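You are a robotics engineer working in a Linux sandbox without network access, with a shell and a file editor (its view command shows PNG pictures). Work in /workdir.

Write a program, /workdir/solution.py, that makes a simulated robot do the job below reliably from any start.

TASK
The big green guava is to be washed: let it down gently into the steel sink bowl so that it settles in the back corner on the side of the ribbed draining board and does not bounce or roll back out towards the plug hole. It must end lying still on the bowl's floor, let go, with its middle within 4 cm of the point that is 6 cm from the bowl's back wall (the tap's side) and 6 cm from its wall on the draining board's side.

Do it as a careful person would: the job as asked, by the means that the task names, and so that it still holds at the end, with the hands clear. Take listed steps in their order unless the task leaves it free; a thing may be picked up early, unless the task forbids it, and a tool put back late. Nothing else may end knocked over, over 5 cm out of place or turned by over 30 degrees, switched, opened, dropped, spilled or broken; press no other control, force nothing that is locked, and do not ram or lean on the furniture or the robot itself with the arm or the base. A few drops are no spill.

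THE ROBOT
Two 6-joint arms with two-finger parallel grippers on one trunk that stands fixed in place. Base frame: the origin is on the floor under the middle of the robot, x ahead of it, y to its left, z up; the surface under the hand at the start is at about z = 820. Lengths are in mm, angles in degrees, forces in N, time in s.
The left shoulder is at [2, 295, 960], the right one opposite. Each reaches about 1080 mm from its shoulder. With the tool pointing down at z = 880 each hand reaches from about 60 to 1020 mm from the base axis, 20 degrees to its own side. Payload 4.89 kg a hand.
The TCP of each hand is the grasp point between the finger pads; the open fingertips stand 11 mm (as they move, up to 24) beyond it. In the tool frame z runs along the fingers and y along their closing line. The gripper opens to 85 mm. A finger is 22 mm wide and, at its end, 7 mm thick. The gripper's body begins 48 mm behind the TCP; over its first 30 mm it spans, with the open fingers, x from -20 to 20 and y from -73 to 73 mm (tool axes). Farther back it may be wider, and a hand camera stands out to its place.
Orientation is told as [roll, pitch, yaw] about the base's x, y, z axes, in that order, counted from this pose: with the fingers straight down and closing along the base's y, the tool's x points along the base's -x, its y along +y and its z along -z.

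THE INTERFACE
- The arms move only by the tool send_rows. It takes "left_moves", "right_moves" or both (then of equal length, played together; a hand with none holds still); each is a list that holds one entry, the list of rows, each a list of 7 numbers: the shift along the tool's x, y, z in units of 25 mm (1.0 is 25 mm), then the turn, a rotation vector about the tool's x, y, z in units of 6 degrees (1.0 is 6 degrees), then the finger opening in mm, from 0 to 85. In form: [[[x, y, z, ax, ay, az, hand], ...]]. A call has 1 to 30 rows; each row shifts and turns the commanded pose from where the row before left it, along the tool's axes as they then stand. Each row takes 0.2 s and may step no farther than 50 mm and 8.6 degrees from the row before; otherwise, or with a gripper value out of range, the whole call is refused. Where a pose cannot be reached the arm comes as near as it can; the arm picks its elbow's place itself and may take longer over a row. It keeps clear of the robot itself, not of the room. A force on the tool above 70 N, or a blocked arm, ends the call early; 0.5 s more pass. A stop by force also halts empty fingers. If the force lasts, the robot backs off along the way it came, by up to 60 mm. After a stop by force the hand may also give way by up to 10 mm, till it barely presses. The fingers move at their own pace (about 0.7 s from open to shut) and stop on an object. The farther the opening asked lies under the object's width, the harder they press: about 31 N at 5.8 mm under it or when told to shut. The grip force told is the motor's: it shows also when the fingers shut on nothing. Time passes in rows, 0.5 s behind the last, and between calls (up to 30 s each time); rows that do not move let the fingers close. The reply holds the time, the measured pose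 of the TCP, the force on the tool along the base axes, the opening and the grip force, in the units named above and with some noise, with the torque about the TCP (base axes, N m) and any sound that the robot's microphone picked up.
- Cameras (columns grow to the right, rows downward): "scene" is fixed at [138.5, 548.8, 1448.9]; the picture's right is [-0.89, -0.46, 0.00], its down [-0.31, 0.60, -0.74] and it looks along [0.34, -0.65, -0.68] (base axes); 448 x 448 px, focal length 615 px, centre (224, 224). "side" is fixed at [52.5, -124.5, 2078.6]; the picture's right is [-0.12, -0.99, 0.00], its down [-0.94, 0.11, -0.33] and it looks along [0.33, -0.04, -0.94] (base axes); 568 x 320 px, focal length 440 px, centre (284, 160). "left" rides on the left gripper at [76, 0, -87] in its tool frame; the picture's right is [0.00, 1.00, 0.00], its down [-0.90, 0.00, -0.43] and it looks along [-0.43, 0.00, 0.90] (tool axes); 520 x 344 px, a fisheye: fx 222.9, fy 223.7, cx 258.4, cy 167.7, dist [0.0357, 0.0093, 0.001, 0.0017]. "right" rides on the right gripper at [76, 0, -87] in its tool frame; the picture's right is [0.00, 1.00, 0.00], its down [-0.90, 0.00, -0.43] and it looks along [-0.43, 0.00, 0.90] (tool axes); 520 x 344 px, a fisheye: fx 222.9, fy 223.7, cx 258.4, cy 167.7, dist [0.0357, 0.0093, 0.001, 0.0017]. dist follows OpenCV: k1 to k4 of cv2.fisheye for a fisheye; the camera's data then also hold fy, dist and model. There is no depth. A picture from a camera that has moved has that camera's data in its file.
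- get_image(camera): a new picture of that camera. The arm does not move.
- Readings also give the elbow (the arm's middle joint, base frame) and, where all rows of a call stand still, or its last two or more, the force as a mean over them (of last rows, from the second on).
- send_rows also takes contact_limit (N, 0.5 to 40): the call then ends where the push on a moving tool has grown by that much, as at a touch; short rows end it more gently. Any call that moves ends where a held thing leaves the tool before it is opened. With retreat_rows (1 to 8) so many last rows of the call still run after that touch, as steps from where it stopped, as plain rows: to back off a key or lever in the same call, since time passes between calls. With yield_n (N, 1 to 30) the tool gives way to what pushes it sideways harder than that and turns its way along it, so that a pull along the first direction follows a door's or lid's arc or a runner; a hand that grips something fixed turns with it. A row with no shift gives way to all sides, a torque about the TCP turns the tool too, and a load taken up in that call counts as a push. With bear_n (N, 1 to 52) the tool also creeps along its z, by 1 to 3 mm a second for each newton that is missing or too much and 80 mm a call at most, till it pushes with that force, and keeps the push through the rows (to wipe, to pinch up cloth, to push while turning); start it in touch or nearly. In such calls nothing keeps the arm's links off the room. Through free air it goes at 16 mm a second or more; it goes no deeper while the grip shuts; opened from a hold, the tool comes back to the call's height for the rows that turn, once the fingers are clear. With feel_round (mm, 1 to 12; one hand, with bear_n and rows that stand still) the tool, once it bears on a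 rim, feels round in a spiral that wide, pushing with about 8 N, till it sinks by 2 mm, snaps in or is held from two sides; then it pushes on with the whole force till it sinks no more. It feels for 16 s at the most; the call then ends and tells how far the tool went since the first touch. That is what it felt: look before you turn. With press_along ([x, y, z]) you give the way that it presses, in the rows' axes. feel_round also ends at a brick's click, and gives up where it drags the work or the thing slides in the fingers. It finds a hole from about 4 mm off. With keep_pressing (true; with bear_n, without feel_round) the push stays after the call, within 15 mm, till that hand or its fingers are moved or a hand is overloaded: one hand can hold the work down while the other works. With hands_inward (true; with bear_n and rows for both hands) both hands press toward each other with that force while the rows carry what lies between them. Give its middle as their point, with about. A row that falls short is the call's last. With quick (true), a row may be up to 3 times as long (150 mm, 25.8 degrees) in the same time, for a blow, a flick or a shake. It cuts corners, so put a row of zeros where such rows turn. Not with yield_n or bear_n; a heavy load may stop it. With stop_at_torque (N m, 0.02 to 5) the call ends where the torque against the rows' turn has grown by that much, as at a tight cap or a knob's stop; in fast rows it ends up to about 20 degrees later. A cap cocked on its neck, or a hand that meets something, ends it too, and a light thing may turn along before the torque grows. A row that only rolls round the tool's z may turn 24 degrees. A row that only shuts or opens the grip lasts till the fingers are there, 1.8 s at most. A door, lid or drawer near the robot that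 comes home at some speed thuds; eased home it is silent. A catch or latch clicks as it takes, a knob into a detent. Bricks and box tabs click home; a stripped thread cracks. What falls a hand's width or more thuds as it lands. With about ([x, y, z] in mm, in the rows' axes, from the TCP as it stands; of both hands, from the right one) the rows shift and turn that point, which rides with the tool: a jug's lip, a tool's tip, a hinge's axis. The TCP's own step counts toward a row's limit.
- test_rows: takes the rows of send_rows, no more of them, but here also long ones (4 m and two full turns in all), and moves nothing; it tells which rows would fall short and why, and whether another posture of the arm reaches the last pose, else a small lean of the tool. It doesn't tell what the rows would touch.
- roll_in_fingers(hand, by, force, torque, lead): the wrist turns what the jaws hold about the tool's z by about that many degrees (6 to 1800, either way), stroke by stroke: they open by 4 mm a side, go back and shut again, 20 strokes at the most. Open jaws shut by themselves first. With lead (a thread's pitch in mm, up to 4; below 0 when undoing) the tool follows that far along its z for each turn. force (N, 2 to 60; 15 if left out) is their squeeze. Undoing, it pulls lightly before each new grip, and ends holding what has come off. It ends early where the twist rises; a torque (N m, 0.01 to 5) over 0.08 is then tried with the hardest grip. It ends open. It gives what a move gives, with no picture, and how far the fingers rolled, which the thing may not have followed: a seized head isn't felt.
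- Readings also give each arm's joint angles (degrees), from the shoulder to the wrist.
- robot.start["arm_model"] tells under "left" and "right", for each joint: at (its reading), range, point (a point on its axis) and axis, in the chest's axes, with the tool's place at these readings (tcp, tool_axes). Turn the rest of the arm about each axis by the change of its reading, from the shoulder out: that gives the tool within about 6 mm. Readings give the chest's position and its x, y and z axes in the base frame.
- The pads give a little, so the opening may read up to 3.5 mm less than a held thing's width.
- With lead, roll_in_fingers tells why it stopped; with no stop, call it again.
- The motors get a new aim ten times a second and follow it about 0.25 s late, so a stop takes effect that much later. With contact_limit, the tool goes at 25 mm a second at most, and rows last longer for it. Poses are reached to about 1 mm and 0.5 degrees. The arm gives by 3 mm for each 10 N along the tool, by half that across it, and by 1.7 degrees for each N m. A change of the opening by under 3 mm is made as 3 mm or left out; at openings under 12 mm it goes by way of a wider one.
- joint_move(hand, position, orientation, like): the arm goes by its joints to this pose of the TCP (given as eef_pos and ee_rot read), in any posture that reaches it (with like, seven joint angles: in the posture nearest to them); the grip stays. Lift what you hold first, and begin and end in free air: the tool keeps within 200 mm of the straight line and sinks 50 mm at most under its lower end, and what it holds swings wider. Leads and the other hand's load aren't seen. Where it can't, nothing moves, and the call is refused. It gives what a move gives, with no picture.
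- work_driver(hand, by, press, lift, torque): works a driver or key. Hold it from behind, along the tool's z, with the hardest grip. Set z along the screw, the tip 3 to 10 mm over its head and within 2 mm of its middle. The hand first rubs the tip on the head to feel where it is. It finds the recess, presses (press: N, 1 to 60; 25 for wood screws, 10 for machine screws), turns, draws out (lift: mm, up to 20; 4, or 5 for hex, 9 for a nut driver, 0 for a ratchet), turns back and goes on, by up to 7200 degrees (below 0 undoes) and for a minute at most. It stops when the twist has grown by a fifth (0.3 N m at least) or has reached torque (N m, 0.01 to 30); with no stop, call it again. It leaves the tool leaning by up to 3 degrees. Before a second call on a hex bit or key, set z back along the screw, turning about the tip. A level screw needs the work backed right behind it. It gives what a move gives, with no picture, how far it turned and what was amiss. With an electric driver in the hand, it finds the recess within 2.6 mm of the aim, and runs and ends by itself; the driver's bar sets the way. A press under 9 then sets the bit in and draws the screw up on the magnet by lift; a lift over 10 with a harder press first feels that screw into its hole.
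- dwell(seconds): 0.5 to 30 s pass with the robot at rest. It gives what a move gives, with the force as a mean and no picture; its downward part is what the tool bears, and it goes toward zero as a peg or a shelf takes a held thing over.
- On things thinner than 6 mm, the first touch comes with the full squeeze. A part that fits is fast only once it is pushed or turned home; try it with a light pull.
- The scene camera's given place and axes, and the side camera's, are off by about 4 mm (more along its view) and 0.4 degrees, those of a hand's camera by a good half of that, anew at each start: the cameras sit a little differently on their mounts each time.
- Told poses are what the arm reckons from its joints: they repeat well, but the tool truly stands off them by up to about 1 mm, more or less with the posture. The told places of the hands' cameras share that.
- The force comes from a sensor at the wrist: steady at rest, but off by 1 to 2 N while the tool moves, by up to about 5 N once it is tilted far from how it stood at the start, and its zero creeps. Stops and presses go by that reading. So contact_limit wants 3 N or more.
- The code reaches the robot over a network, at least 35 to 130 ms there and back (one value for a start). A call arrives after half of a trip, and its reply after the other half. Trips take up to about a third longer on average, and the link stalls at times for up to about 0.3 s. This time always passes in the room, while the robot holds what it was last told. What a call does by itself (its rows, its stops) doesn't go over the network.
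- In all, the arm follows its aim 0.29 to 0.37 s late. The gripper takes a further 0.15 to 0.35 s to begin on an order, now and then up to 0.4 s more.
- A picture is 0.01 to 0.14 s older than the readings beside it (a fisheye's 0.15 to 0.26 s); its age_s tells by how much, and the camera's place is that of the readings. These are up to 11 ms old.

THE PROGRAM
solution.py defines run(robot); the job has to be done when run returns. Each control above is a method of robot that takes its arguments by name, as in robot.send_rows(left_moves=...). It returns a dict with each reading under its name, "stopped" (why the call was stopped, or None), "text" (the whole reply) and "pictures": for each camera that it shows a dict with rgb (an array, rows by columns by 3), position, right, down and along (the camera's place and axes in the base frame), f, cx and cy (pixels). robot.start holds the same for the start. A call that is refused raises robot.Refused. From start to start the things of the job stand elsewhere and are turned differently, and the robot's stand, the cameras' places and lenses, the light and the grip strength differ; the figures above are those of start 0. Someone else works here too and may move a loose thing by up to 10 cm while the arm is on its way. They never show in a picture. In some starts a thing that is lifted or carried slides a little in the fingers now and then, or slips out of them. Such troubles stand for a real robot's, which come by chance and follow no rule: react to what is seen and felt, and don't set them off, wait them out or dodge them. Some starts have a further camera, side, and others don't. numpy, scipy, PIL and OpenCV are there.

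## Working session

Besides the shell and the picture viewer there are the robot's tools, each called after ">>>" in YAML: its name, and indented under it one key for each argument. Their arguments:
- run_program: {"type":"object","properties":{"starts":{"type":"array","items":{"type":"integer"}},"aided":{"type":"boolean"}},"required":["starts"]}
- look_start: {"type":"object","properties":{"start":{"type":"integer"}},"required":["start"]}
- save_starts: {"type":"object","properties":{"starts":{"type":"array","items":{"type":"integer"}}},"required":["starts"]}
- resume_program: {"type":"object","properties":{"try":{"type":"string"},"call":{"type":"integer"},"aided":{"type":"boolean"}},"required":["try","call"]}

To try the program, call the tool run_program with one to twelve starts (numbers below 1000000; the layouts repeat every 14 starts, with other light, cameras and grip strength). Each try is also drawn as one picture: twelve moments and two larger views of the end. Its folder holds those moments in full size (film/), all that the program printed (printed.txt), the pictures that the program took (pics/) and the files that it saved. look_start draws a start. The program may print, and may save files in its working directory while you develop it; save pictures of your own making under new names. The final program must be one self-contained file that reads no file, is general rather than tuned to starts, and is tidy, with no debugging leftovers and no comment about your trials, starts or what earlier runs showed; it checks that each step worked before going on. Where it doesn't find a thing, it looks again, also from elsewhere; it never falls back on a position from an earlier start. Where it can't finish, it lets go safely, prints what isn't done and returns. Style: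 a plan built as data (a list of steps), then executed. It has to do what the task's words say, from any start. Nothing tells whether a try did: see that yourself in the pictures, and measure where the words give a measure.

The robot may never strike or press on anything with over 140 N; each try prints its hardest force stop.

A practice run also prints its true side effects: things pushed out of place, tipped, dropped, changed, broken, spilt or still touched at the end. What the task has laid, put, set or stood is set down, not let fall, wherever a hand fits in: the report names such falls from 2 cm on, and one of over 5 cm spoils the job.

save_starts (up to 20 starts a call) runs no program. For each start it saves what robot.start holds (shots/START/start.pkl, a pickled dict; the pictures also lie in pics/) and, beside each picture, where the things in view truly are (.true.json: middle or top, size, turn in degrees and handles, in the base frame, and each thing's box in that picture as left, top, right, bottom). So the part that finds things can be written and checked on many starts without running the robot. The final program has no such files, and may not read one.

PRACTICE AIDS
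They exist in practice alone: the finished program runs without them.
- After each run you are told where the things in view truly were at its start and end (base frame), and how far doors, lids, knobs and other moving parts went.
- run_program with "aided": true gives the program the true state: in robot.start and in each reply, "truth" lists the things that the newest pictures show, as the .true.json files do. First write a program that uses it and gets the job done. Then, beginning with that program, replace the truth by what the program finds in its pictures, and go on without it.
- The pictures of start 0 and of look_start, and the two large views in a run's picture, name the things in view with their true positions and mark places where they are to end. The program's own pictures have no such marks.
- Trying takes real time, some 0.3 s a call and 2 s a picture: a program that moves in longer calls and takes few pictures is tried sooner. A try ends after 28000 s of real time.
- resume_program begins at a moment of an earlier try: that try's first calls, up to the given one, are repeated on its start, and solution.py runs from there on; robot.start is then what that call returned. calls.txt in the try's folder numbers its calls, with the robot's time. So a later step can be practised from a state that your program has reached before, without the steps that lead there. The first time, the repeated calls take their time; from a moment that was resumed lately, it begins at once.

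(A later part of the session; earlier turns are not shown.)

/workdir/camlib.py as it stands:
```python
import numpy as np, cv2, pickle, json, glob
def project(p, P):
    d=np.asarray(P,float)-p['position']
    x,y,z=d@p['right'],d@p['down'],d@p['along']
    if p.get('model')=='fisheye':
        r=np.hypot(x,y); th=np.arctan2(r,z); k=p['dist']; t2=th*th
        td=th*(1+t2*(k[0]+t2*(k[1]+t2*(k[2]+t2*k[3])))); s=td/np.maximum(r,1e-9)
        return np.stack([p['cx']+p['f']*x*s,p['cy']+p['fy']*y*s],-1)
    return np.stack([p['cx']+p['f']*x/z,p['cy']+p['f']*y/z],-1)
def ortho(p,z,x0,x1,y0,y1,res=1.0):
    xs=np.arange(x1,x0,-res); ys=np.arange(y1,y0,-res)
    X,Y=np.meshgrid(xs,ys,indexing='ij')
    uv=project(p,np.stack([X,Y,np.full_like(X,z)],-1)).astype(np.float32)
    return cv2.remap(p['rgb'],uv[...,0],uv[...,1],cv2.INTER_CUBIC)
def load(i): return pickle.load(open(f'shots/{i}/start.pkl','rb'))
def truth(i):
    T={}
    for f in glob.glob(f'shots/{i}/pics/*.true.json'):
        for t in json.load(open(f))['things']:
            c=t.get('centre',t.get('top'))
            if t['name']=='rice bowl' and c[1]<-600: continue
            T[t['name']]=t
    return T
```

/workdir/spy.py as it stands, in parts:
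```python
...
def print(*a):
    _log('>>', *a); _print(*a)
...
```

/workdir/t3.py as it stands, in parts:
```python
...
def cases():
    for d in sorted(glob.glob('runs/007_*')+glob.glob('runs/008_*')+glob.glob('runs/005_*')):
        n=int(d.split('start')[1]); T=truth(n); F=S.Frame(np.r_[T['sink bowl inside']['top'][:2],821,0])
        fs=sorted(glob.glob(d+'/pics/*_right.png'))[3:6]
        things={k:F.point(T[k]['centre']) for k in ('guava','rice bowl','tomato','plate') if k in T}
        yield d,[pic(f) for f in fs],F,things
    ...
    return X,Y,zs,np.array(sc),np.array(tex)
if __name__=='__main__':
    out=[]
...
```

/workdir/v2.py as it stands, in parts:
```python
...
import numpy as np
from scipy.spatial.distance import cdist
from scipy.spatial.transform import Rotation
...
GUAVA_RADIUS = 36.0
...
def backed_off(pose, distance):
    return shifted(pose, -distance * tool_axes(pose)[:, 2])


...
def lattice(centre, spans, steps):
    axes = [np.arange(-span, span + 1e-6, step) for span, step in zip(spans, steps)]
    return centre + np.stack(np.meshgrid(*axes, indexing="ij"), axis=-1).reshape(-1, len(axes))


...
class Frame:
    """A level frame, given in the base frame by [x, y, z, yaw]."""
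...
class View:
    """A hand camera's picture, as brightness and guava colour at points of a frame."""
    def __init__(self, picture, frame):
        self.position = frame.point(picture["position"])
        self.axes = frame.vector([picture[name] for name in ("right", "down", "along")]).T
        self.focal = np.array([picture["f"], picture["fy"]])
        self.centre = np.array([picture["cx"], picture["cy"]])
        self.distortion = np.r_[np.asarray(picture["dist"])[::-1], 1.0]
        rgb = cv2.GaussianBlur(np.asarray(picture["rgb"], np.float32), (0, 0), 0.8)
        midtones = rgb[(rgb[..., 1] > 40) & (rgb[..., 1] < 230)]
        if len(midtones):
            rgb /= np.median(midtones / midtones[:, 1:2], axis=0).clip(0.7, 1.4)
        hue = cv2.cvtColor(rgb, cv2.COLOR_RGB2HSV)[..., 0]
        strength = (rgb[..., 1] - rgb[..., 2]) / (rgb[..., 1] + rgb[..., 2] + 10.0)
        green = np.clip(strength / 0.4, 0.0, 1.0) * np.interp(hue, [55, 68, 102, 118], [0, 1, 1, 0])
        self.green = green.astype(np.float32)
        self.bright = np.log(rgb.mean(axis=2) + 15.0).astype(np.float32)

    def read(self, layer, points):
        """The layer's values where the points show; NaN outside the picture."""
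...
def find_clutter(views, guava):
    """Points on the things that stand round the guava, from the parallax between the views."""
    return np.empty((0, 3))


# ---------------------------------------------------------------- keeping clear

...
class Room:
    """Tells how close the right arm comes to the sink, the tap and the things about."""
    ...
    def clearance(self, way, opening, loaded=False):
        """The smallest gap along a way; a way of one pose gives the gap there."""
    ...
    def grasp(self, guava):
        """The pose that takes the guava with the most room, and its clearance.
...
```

View /workdir/m1.png

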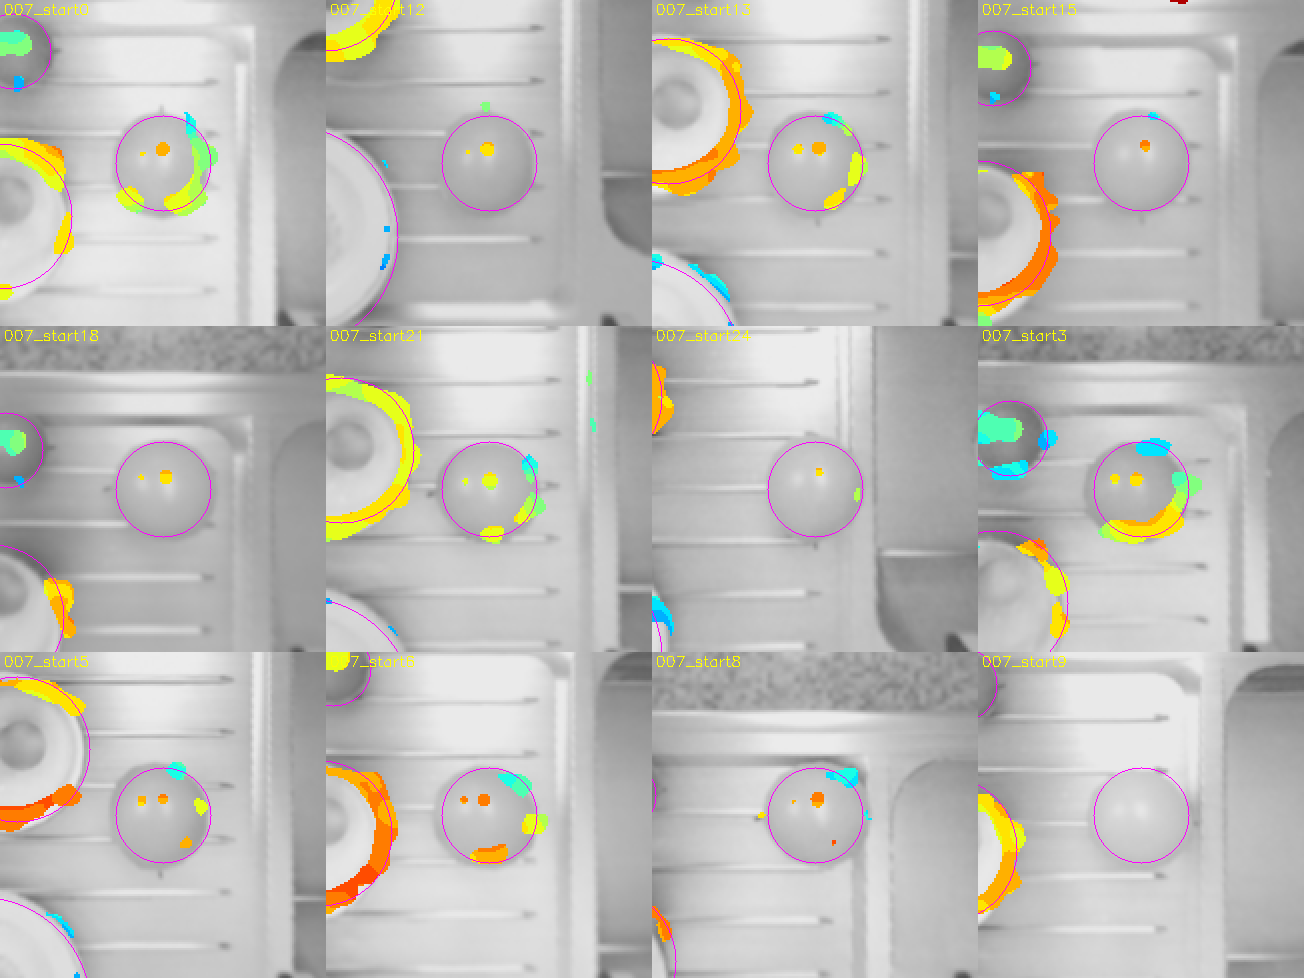

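```bash
cd /workdir && python3 - <<'E'
s=open('v2.py').read()
s=s.replace('''        self.bright = np.log(rgb.mean(axis=2) + 15.0).astype(np.float32)
''','''        self.bright = np.log(rgb.mean(axis=2) + 15.0).astype(np.float32)
        self.warm = 2.0 * np.log((rgb[..., 0] + 15.0) / (rgb[..., 1:].mean(axis=2) + 15.0))
''')
s=s.replace('''    return np.empty((0, 3))


# ---''','''    ground = lattice(guava[:2], (150, 150), (1.5, 1.5)).reshape(201, 201, 2)
    heights, agreement = np.arange(-8.0, 90.0, 4.0), []
    for z in heights:
        points = np.dstack([ground, np.full(ground.shape[:2], z)])
        layers = np.nan_to_num([[view.read(view.bright, points), view.read(view.warm, points)]
                                for view in views])
        detail = layers - gaussian_filter(layers, (0, 0, 2, 2))
        shared = gaussian_filter((detail.mean(axis=0) ** 2).sum(axis=0), 3.0)
        total = gaussian_filter((detail ** 2).mean(axis=0).sum(axis=0), 3.0)
        agreement.append(shared / (total + 1e-4))
    agreement = np.array(agreement)
    best, flat = agreement.max(axis=0), agreement[heights < 6.0].max(axis=0)
    standing = (best > 0.75) & (best > flat + 0.1) & (
        np.linalg.norm(ground - guava[:2], axis=2) > GUAVA_RADIUS + 12.0)
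    points = np.dstack([ground, heights[agreement.argmax(axis=0)]])
    return points[::2, ::2][binary_erosion(standing)[::2, ::2]]


# ---''')
s=s.replace("from scipy.spatial.distance","from scipy.ndimage import binary_erosion, gaussian_filter\nfrom scipy.spatial.distance")
open('v2.py','w').write(s)
E
cat > t4.py <<'E'
from t3 import *
from camlib import load
def true_clutter(th):
    a=np.linspace(0,6.283,90); out=[]
    for k,rs in (('rice bowl',[(55,49)]),('tomato',[(29,21),(25,36),(15,44)]),('plate',[(85,20)])):
        if k in th:
            for r,z in rs: out.append(np.c_[th[k][0]+r*np.cos(a),th[k][1]+r*np.sin(a),0*a+z])
    return np.vstack(out)
if __name__=='__main__':
  out=[]
  for d,pics,F,th in cases():
    views=[S.View(p,F) for p in pics]; t=time.time(); C=S.find_clutter(views,th['guava']); t=time.time()-t
    R=S.Room(load(int(d.split('start')[1])),F); R.clutter=C; t2=time.time(); G,gap=R.grasp(th['guava']); t2=time.time()-t2
    R.clutter=true_clutter(th); D=np.r_[th['guava'],-45,15]
    print(d,len(C),f'{t:.1f}s {t2:.1f}s',G[3:],round(gap,1),'true',round(R.clearance([S.backed_off(G,65),G],85),1),'default',round(R.clearance([S.backed_off(D,65),D],85),1))
    P=S.lattice(np.r_[th['guava'][:2],30],(150,150,0),(1,1,1)).reshape(301,301,3)
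    g=np.clip((np.nan_to_num(views[1].read(views[1].bright,P))-3)*90,0,255).astype(np.uint8); im=np.dstack([g]*3)
    for p in C:
        c=cv2.applyColorMap(np.uint8([[min(255,(p[2]+8)*3.2)]]),cv2.COLORMAP_JET)[0,0].tolist(); q=(p[:2]-th['guava'][:2]+150).astype(int); cv2.circle(im,(int(q[1]),int(q[0])),1,c,-1)
    for k,r in (('guava',36),('rice bowl',55),('tomato',29),('plate',85)):
        if k in th:
            c=(th[k][:2]-th['guava'][:2])+150; cv2.circle(im,(int(c[1]),int(c[0])),r,(255,0,255),1)
    cv2.putText(im,d[5:],(3,14),0,0.5,(0,255,255),1); out.append(im)
  cv2.imwrite('m1.png',np.vstack([np.hstack(out[k:k+5]) for k in range(0,20,5)]))
E
python3 t4.py
```

```text
runs/005_start1 837 0.5s 0.0s [-45.  15.] 17.3 true 17.3 default 17.3
runs/005_start10 373 0.6s 0.0s [-45.  15.] 17.3 true 17.3 default 17.3
runs/005_start11 655 0.6s 0.0s [-60.  15.] 16.2 true 17.3 default 17.3
runs/005_start7 717 0.5s 0.0s [-60.  15.] 12.8 true 17.3 default 12.4
runs/007_start0 801 0.6s 0.0s [-45.  15.] 17.3 true 17.3 default 17.3
runs/007_start12 457 0.5s 0.0s [-45.  15.] 17.3 true 17.3 default 17.3
runs/007_start13 717 0.5s 0.0s [-75.  15.] 17.3 true 17.3 default 11.0
runs/007_start15 805 0.5s 0.0s [-45.  15.] 17.3 true 17.3 default 17.3
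runs/007_start18 503 0.5s 0.0s [-45.  15.] 17.3 true 17.3 default 17.3
runs/007_start21 632 0.5s 0.0s [-60.  15.] 13.8 true 17.3 default 12.4
runs/007_start24 264 0.6s 0.0s [-45.  15.] 17.3 true 17.3 default 17.3
runs/007_start3 688 0.6s 0.0s [-45.  15.] 17.3 true 17.3 default 17.3
runs/007_start5 526 0.5s 0.0s [-45.  15.] 17.3 true 10.6 default 10.6
runs/007_start6 1000 0.6s 0.0s [-45.  15.] 17.3 true 17.3 default 17.3
runs/007_start8 292 0.6s 0.0s [-45.  15.] 17.3 true 17.3 default 17.3
runs/007_start9 562 0.5s 0.0s [-45.  15.] 17.3 true 17.3 default 17.3
runs/008_start10 356 0.6s 0.0s [-45.  15.] 17.3 true 17.3 default 17.3
runs/008_start11 644 0.6s 0.0s [-60.  15.] 16.2 true 17.3 default 17.3
runs/008_start14 838 0.6s 0.0s [-45.  15.] 17.3 true 17.3 default 17.3
runs/008_start16 853 0.6s 0.0s [-45.  15.] 17.3 true 17.3 default 17.3
runs/008_start17 573 0.5s 0.0s [-45.  15.] 17.3 true 17.3 default 17.3
runs/008_start7 639 0.6s 0.0s [-60.  15.] 16.6 true 17.3 default 12.4
```

View /workdir/m1.png

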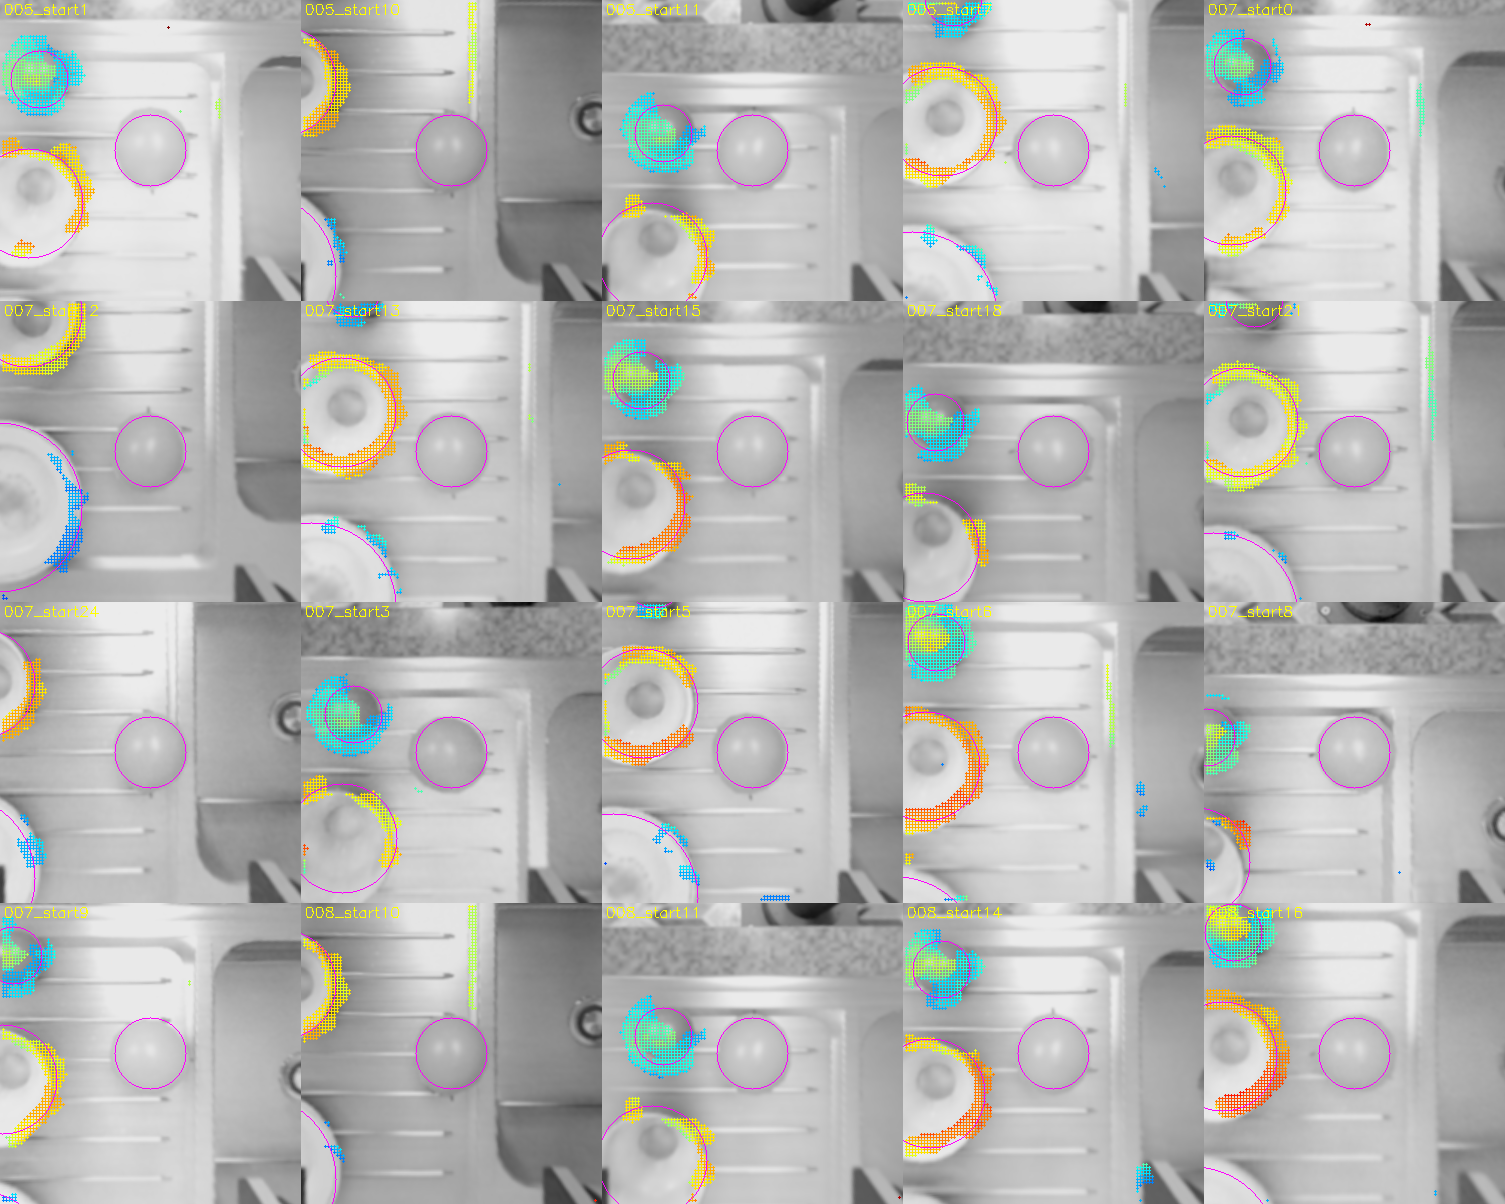

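```bash
cd /workdir && python3 - <<'E'
s=open('v2.py').read()
a=s.index('    ground = lattice(guava[:2]'); b=s.index('# ---------------------------------------------------------------- keeping clear')
s=s[:a]+'''    ground = lattice(guava[:2], (150, 150), (1.5, 1.5)).reshape(201, 201, 2)
    heights, agreement, on_edge = np.arange(-8.0, 90.0, 4.0), [], []
    for z in heights:
        points = np.dstack([ground, np.full(ground.shape[:2], z)])
        layers = np.nan_to_num([[view.read(view.bright, points), view.read(view.warm, points)]
                                for view in views])
        detail = layers - gaussian_filter(layers, (0, 0, 2, 2))
        shared = (detail.mean(axis=0) ** 2).sum(axis=0)
        total = gaussian_filter((detail ** 2).mean(axis=0).sum(axis=0), 3.0)
        agreement.append(gaussian_filter(shared, 3.0) / (total + 1e-4))
        on_edge.append(shared > total)
    agreement = np.array(agreement)
    level, best = agreement.argmax(axis=0), agreement.max(axis=0)
    standing = binary_opening((best > 0.75) & (best > agreement[heights < 6.0].max(axis=0) + 0.08),
                              iterations=2)
    standing &= np.take_along_axis(np.array(on_edge), level[None], axis=0)[0]
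    standing &= np.linalg.norm(ground - guava[:2], axis=2) > GUAVA_RADIUS + 8.0
    return np.dstack([ground, heights[level]])[::2, ::2][standing[::2, ::2]]


'''+s[b:]
s=s.replace("binary_erosion","binary_opening")
open('v2.py','w').write(s)
E
python3 t4.py | cut -c6- | awk '{printf "%s | ", $0; if(NR%2==0) print ""}'
cat > t5.py <<'E'
import time, v2 as S
from camlib import *
for i in (2,8):
    s=load(i); T=truth(i); c=np.r_[T['sink bowl inside']['top'][:2],822,0]; F=S.Frame(c); R=S.Room(s,F); print(c)
    for x in (135,100,65,28,-20,-70,-105,-135):
        out=[]
        for y in (165,135,100,50,0,-50,-100,-135,-165):
            t=time.time(); G,gap=R.grasp(np.array([x,y,S.ON_FLOOR_Z])); out.append(f'{gap:3.0f}({G[3]:4.0f},{G[4]:3.0f})')
        print(f'{x:4d}',*out,flush=True)
E
time python3 t5.py; python3 -c "
from camlib import *
print(load(2)['arm_model']['right']['range'], load(2)['arm_model']['right']['at'])"
```

```text
005_start1 249 0.6s 0.0s [-45.  15.] 17.3 true 17.3 default 17.3 | 005_start10 134 0.6s 0.0s [-45.  15.] 17.3 true 17.3 default 17.3 | 
005_start11 203 0.6s 0.0s [-45.  15.] 16.0 true 17.3 default 17.3 | 005_start7 268 0.6s 0.0s [-45.  15.] 13.3 true 12.4 default 12.4 | 
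007_start0 276 0.6s 0.0s [-45.  15.] 17.3 true 17.3 default 17.3 | 007_start12 143 0.6s 0.0s [-45.  15.] 17.3 true 17.3 default 17.3 | 
007_start13 288 0.6s 0.0s [-120.   15.] 12.9 true 17.3 default 11.0 | 007_start15 276 0.6s 0.0s [-45.  15.] 17.3 true 17.3 default 17.3 | 
007_start18 169 0.6s 0.0s [-45.  15.] 17.3 true 17.3 default 17.3 | 007_start21 234 0.6s 0.0s [-45.  15.] 13.3 true 12.4 default 12.4 | 
007_start24 75 0.6s 0.0s [-45.  15.] 17.3 true 17.3 default 17.3 | 007_start3 204 0.6s 0.0s [-45.  15.] 17.3 true 17.3 default 17.3 | 
007_start5 178 0.6s 0.0s [-45.  15.] 17.3 true 10.6 default 10.6 | 007_start6 359 0.6s 0.0s [-45.  15.] 17.3 true 17.3 default 17.3 | 
007_start8 130 0.5s 0.0s [-45.  15.] 17.3 true 17.3 default 17.3 | 007_start9 174 0.6s 0.0s [-45.  15.] 17.3 true 17.3 default 17.3 | 
008_start10 122 0.6s 0.0s [-45.  15.] 17.3 true 17.3 default 17.3 | 008_start11 201 0.6s 0.0s [-45.  15.] 16.0 true 17.3 default 17.3 | 
008_start14 268 0.6s 0.0s [-45.  15.] 17.3 true 17.3 default 17.3 | 008_start16 280 0.6s 0.0s [-45.  15.] 17.3 true 17.3 default 17.3 | 
008_start17 179 0.5s 0.0s [-45.  15.] 17.3 true 17.3 default 17.3 | 008_start7 239 0.6s 0.0s [-45.  15.] 13.3 true 12.4 default 12.4 | 
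[510.  21. 822.   0.]
 135  -5(  45, 27)   4(  15, 27)  19(   0, 27)  13( -15, 27)  13( -15, 27)  -4(  15, 15)   1( -15, 15)   4( -30, 15)  -9( -45, 15)
 100   3(  90, 27)  13(  30, 27)  16(   0, 27)  19( -15, 27)  19( -30, 27)  19( -45, 27)  19( -45,  0)  14( -45,  0)   8( -75, 15)
  65   3(  60, 27)  13(  30, 27)  15(  15, 15)  19( -15, 15)  18( 105, 15)  13(  90, 15)  22( -45,  0)  12( -45, 15)  14( -75, 15)
  28   8(  75, 27)  20(  45, 15)  18(   0, 15)  15( -30, 15)  20( -45, 15)  12( -45, 15)  14( -45, 15)  13( -45, 15)  14( -75, 15)
 -20  14(  75, 15)  20(  45, 15)  19( -30, 15)  15( -45, 15)  20( -45, 15)  20( -45, 15)  15( -45, 15)  14( -45, 15)  14( -75, 15)
 -70  14(  75, 15)  19(  60, 15)  19(  60, 15)  20( -60, 15)  20( -60, 15)  20( -60, 15)  20( -60, 15)  20( -60, 15)  14( -75, 15)
-105   3( 105, 15)  17( 135, 15)  20( 135, 15)  20( 135, 15)  20( 135, 15)  20( 135, 15)  14( 135,  0)  14(-120, 27)   3(-105, 15)
-135  -5( 135, 27)  -4( 135, 27)  -4( 135, 27)  -4( 135, 27)  -4( 135, 27)  -4( 135, 27)  -9( 135, 15) -15( -45,-15) -16(-120, 27)
[560. 121. 822.   0.]
 135  -5(  45, 27)   4(  15, 27)  18(   0, 27)  13( -15, 27)  13( -15, 27)  -3(  15, 15)   3( -15, 15)   4( -30, 15)  -9( -45, 15)
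 100   4(  90, 27)  13(  30, 27)  19(   0, 27)  18( -15, 27)  19( -30, 27)  19( -45, 27)  19( -45,  0)  14( -45,  0)   8( -75, 15)
  65   3(  60, 27)  13(  30, 27)  13(  30, 15)  14( -15, 15)  15( 105, 15)  17( 105, 15)  22( -45,  0)  15( -45, 15)  14( -75, 15)
  28   8(  75, 27)  18(  45, 15)  20(  15, 15)  16( -15, 15)  20( -45, 15)  12( -45, 15)  14( -45, 15)  16( -45, 15)  14( -75, 15)
 -20  14(  75, 15)  20(  45, 15)  12( -30, 15)  15( -45, 15)  20( -45, 15)  20( -45, 15)  18( -45, 15)  17( -45, 15)  14( -75, 15)
 -70  14(  75, 15)  19(  60, 15)  19(  60, 15)  20( -60, 15)  20( -60, 15)  20( -60, 15)  20( -60, 15)  20( -60, 15)  14( -75, 15)
-105   3( 105, 15)  18( 135, 15)  20( 135, 15)  20( 135, 15)  20( 135, 15)  20( 135, 15)  14( 135,  0)  14(-120, 27)   3(-105, 15)
-135  -5( 135, 27)  -4( 135, 27)  -4( 135, 27)  -4( 135, 27)  -4( 135, 27)  -4( 135, 27)  -9( 135, 15) -15( -45,-15) -16(-120, 27)
[[-170.0, 170.0], [-95.0, 112.0], [0.0, 0.0], [2.0, 164.0], [-66.0, 273.0], [-170.0, 170.0], [-175.0, 175.0]] [-36.37, -6.54, 0.0, 109.06, 102.57, 89.99, -36.38]
real	0m42.839s
user	0m41.311s
sys	0m1.337s
```

View /workdir/m1.png

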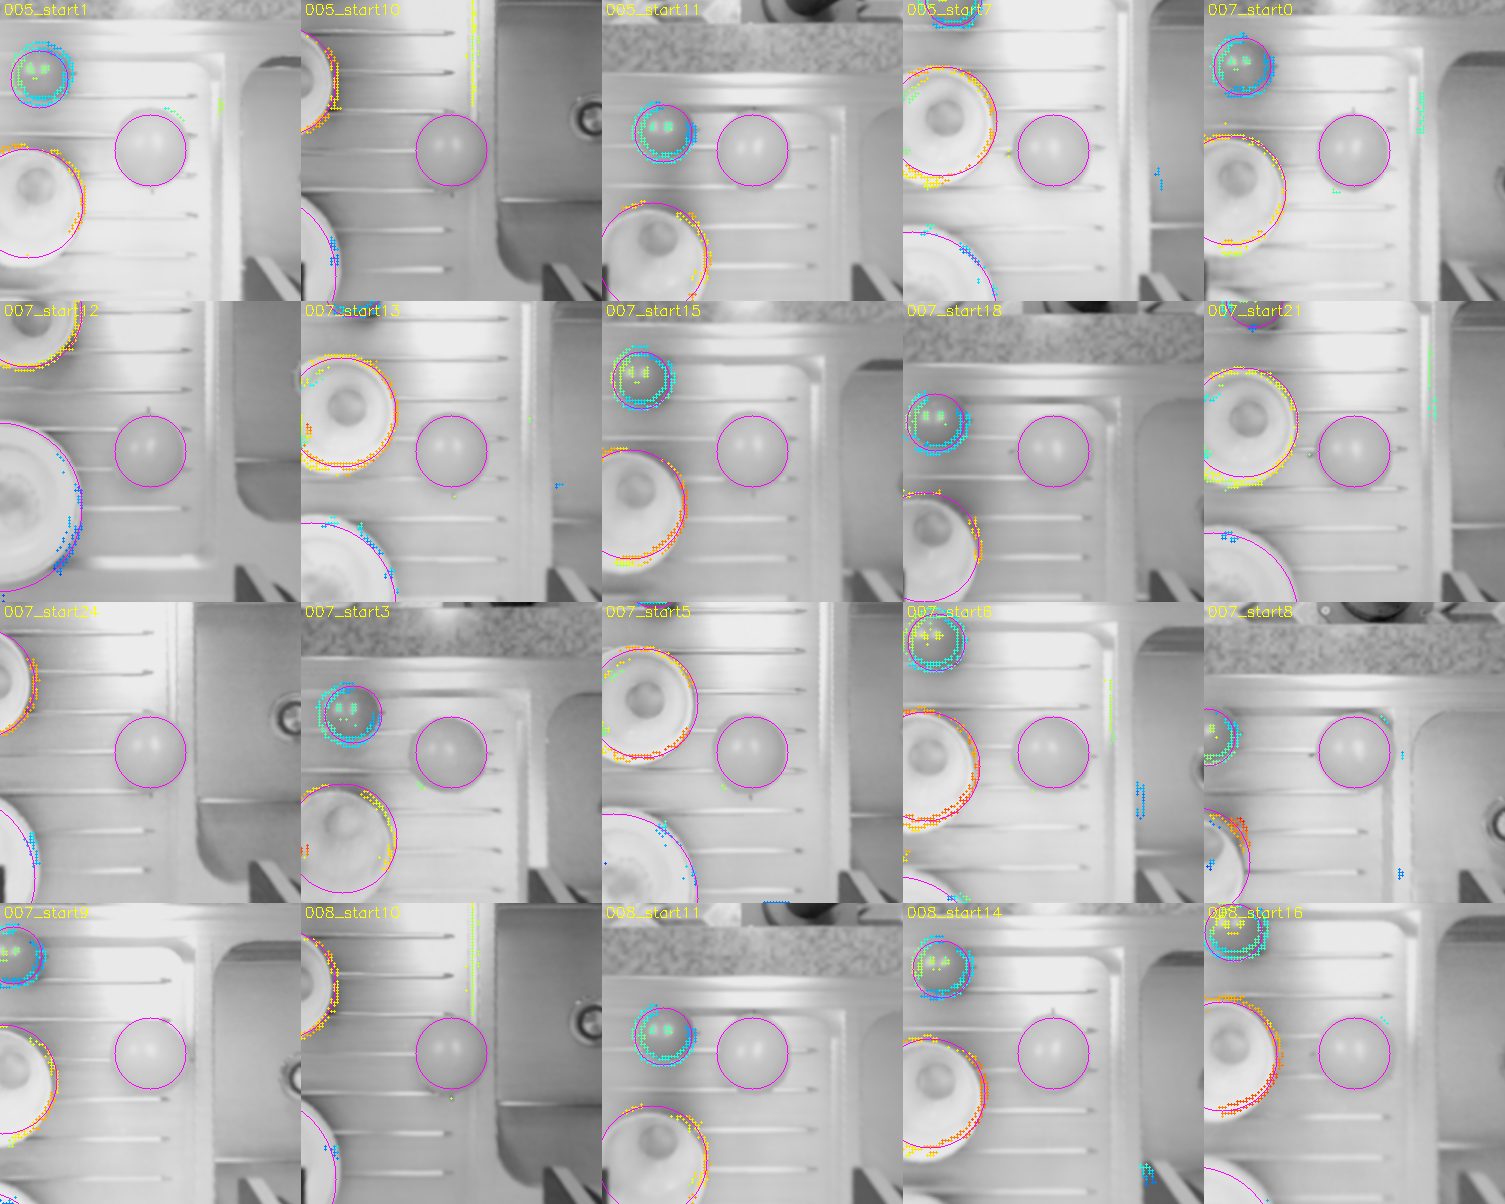

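```bash
cd /workdir && python3 - <<'E'
import pickle,glob,numpy as np
for f in sorted(glob.glob('runs/00[23]_start*/p*_right.pkl')):
    r=pickle.load(open(f,'rb'))
    if 'right_joint angles' in r:
        p=r['right_eef_pos']; b=np.degrees(np.arctan2(p[1]+295,p[0]-2)); print(f[5:],p,r['right_ee_rot'],r['right_joint angles'],round(b-r['right_ee_rot'][2],1))
E
```

```text
(no output)
```

```bash
cd /workdir && ls runs/002_start2 runs/003_start4 | head -60; python3 - <<'E'
import pickle,glob,numpy as np
for f in sorted(glob.glob('runs/00[23]_start*/p*_right.pkl'))[:2]:
    r=pickle.load(open(f,'rb')); print(f,list(r))
import v2 as S
from camlib import *
s=load(2); m=s['arm_model']['right']; print(m['axis'][0],m['axis'][-1],m['tool_axes'],m['at'])
E
```

```text
runs/002_start2:
calls.txt
film
film.png
p01_sink_left.pkl
p02_park_left.pkl
p03_hover_right.pkl
p04_pre_right.pkl
p05_pre2_right.pkl
p06_at_right.pkl
p07_at_scene.pkl
p08_lift_right.pkl
p09_over_right.pkl
p10_over_scene.pkl
p11_mid_scene.pkl
p12_low_right.pkl
p13_down_right.pkl
p14_down_scene.pkl
p15_down_side.pkl
p16_down_left.pkl
p17_open68_right.pkl
p18_open72_right.pkl
p19_open76_right.pkl
p20_open80_right.pkl
p21_open85_right.pkl
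p22_wait_right.pkl
p23_back_right.pkl
p24_back2_right.pkl
p25_up_right.pkl
p26_end_right.pkl
pics
printed.txt
solution.py

runs/003_start4:
calls.txt
film
film.png
p01_park_left.pkl
p02_over_right.pkl
pics
printed.txt
solution.py
runs/002_start2/p03_hover_right.pkl ['stopped', 'text', 'taken', 'truth', 'pictures']
runs/002_start2/p04_pre_right.pkl ['stopped', 'text', 'taken', 'truth', 'pictures']
[0.0, 0.0, 1.0] [0.0008, -0.0004, -1.0] [[-1.0, -0.0002, -0.0008], [-0.0002, 1.0, -0.0004], [0.0008, -0.0004, -1.0]] [-36.37, -6.54, 0.0, 109.06, 102.57, 89.99, -36.38]
```

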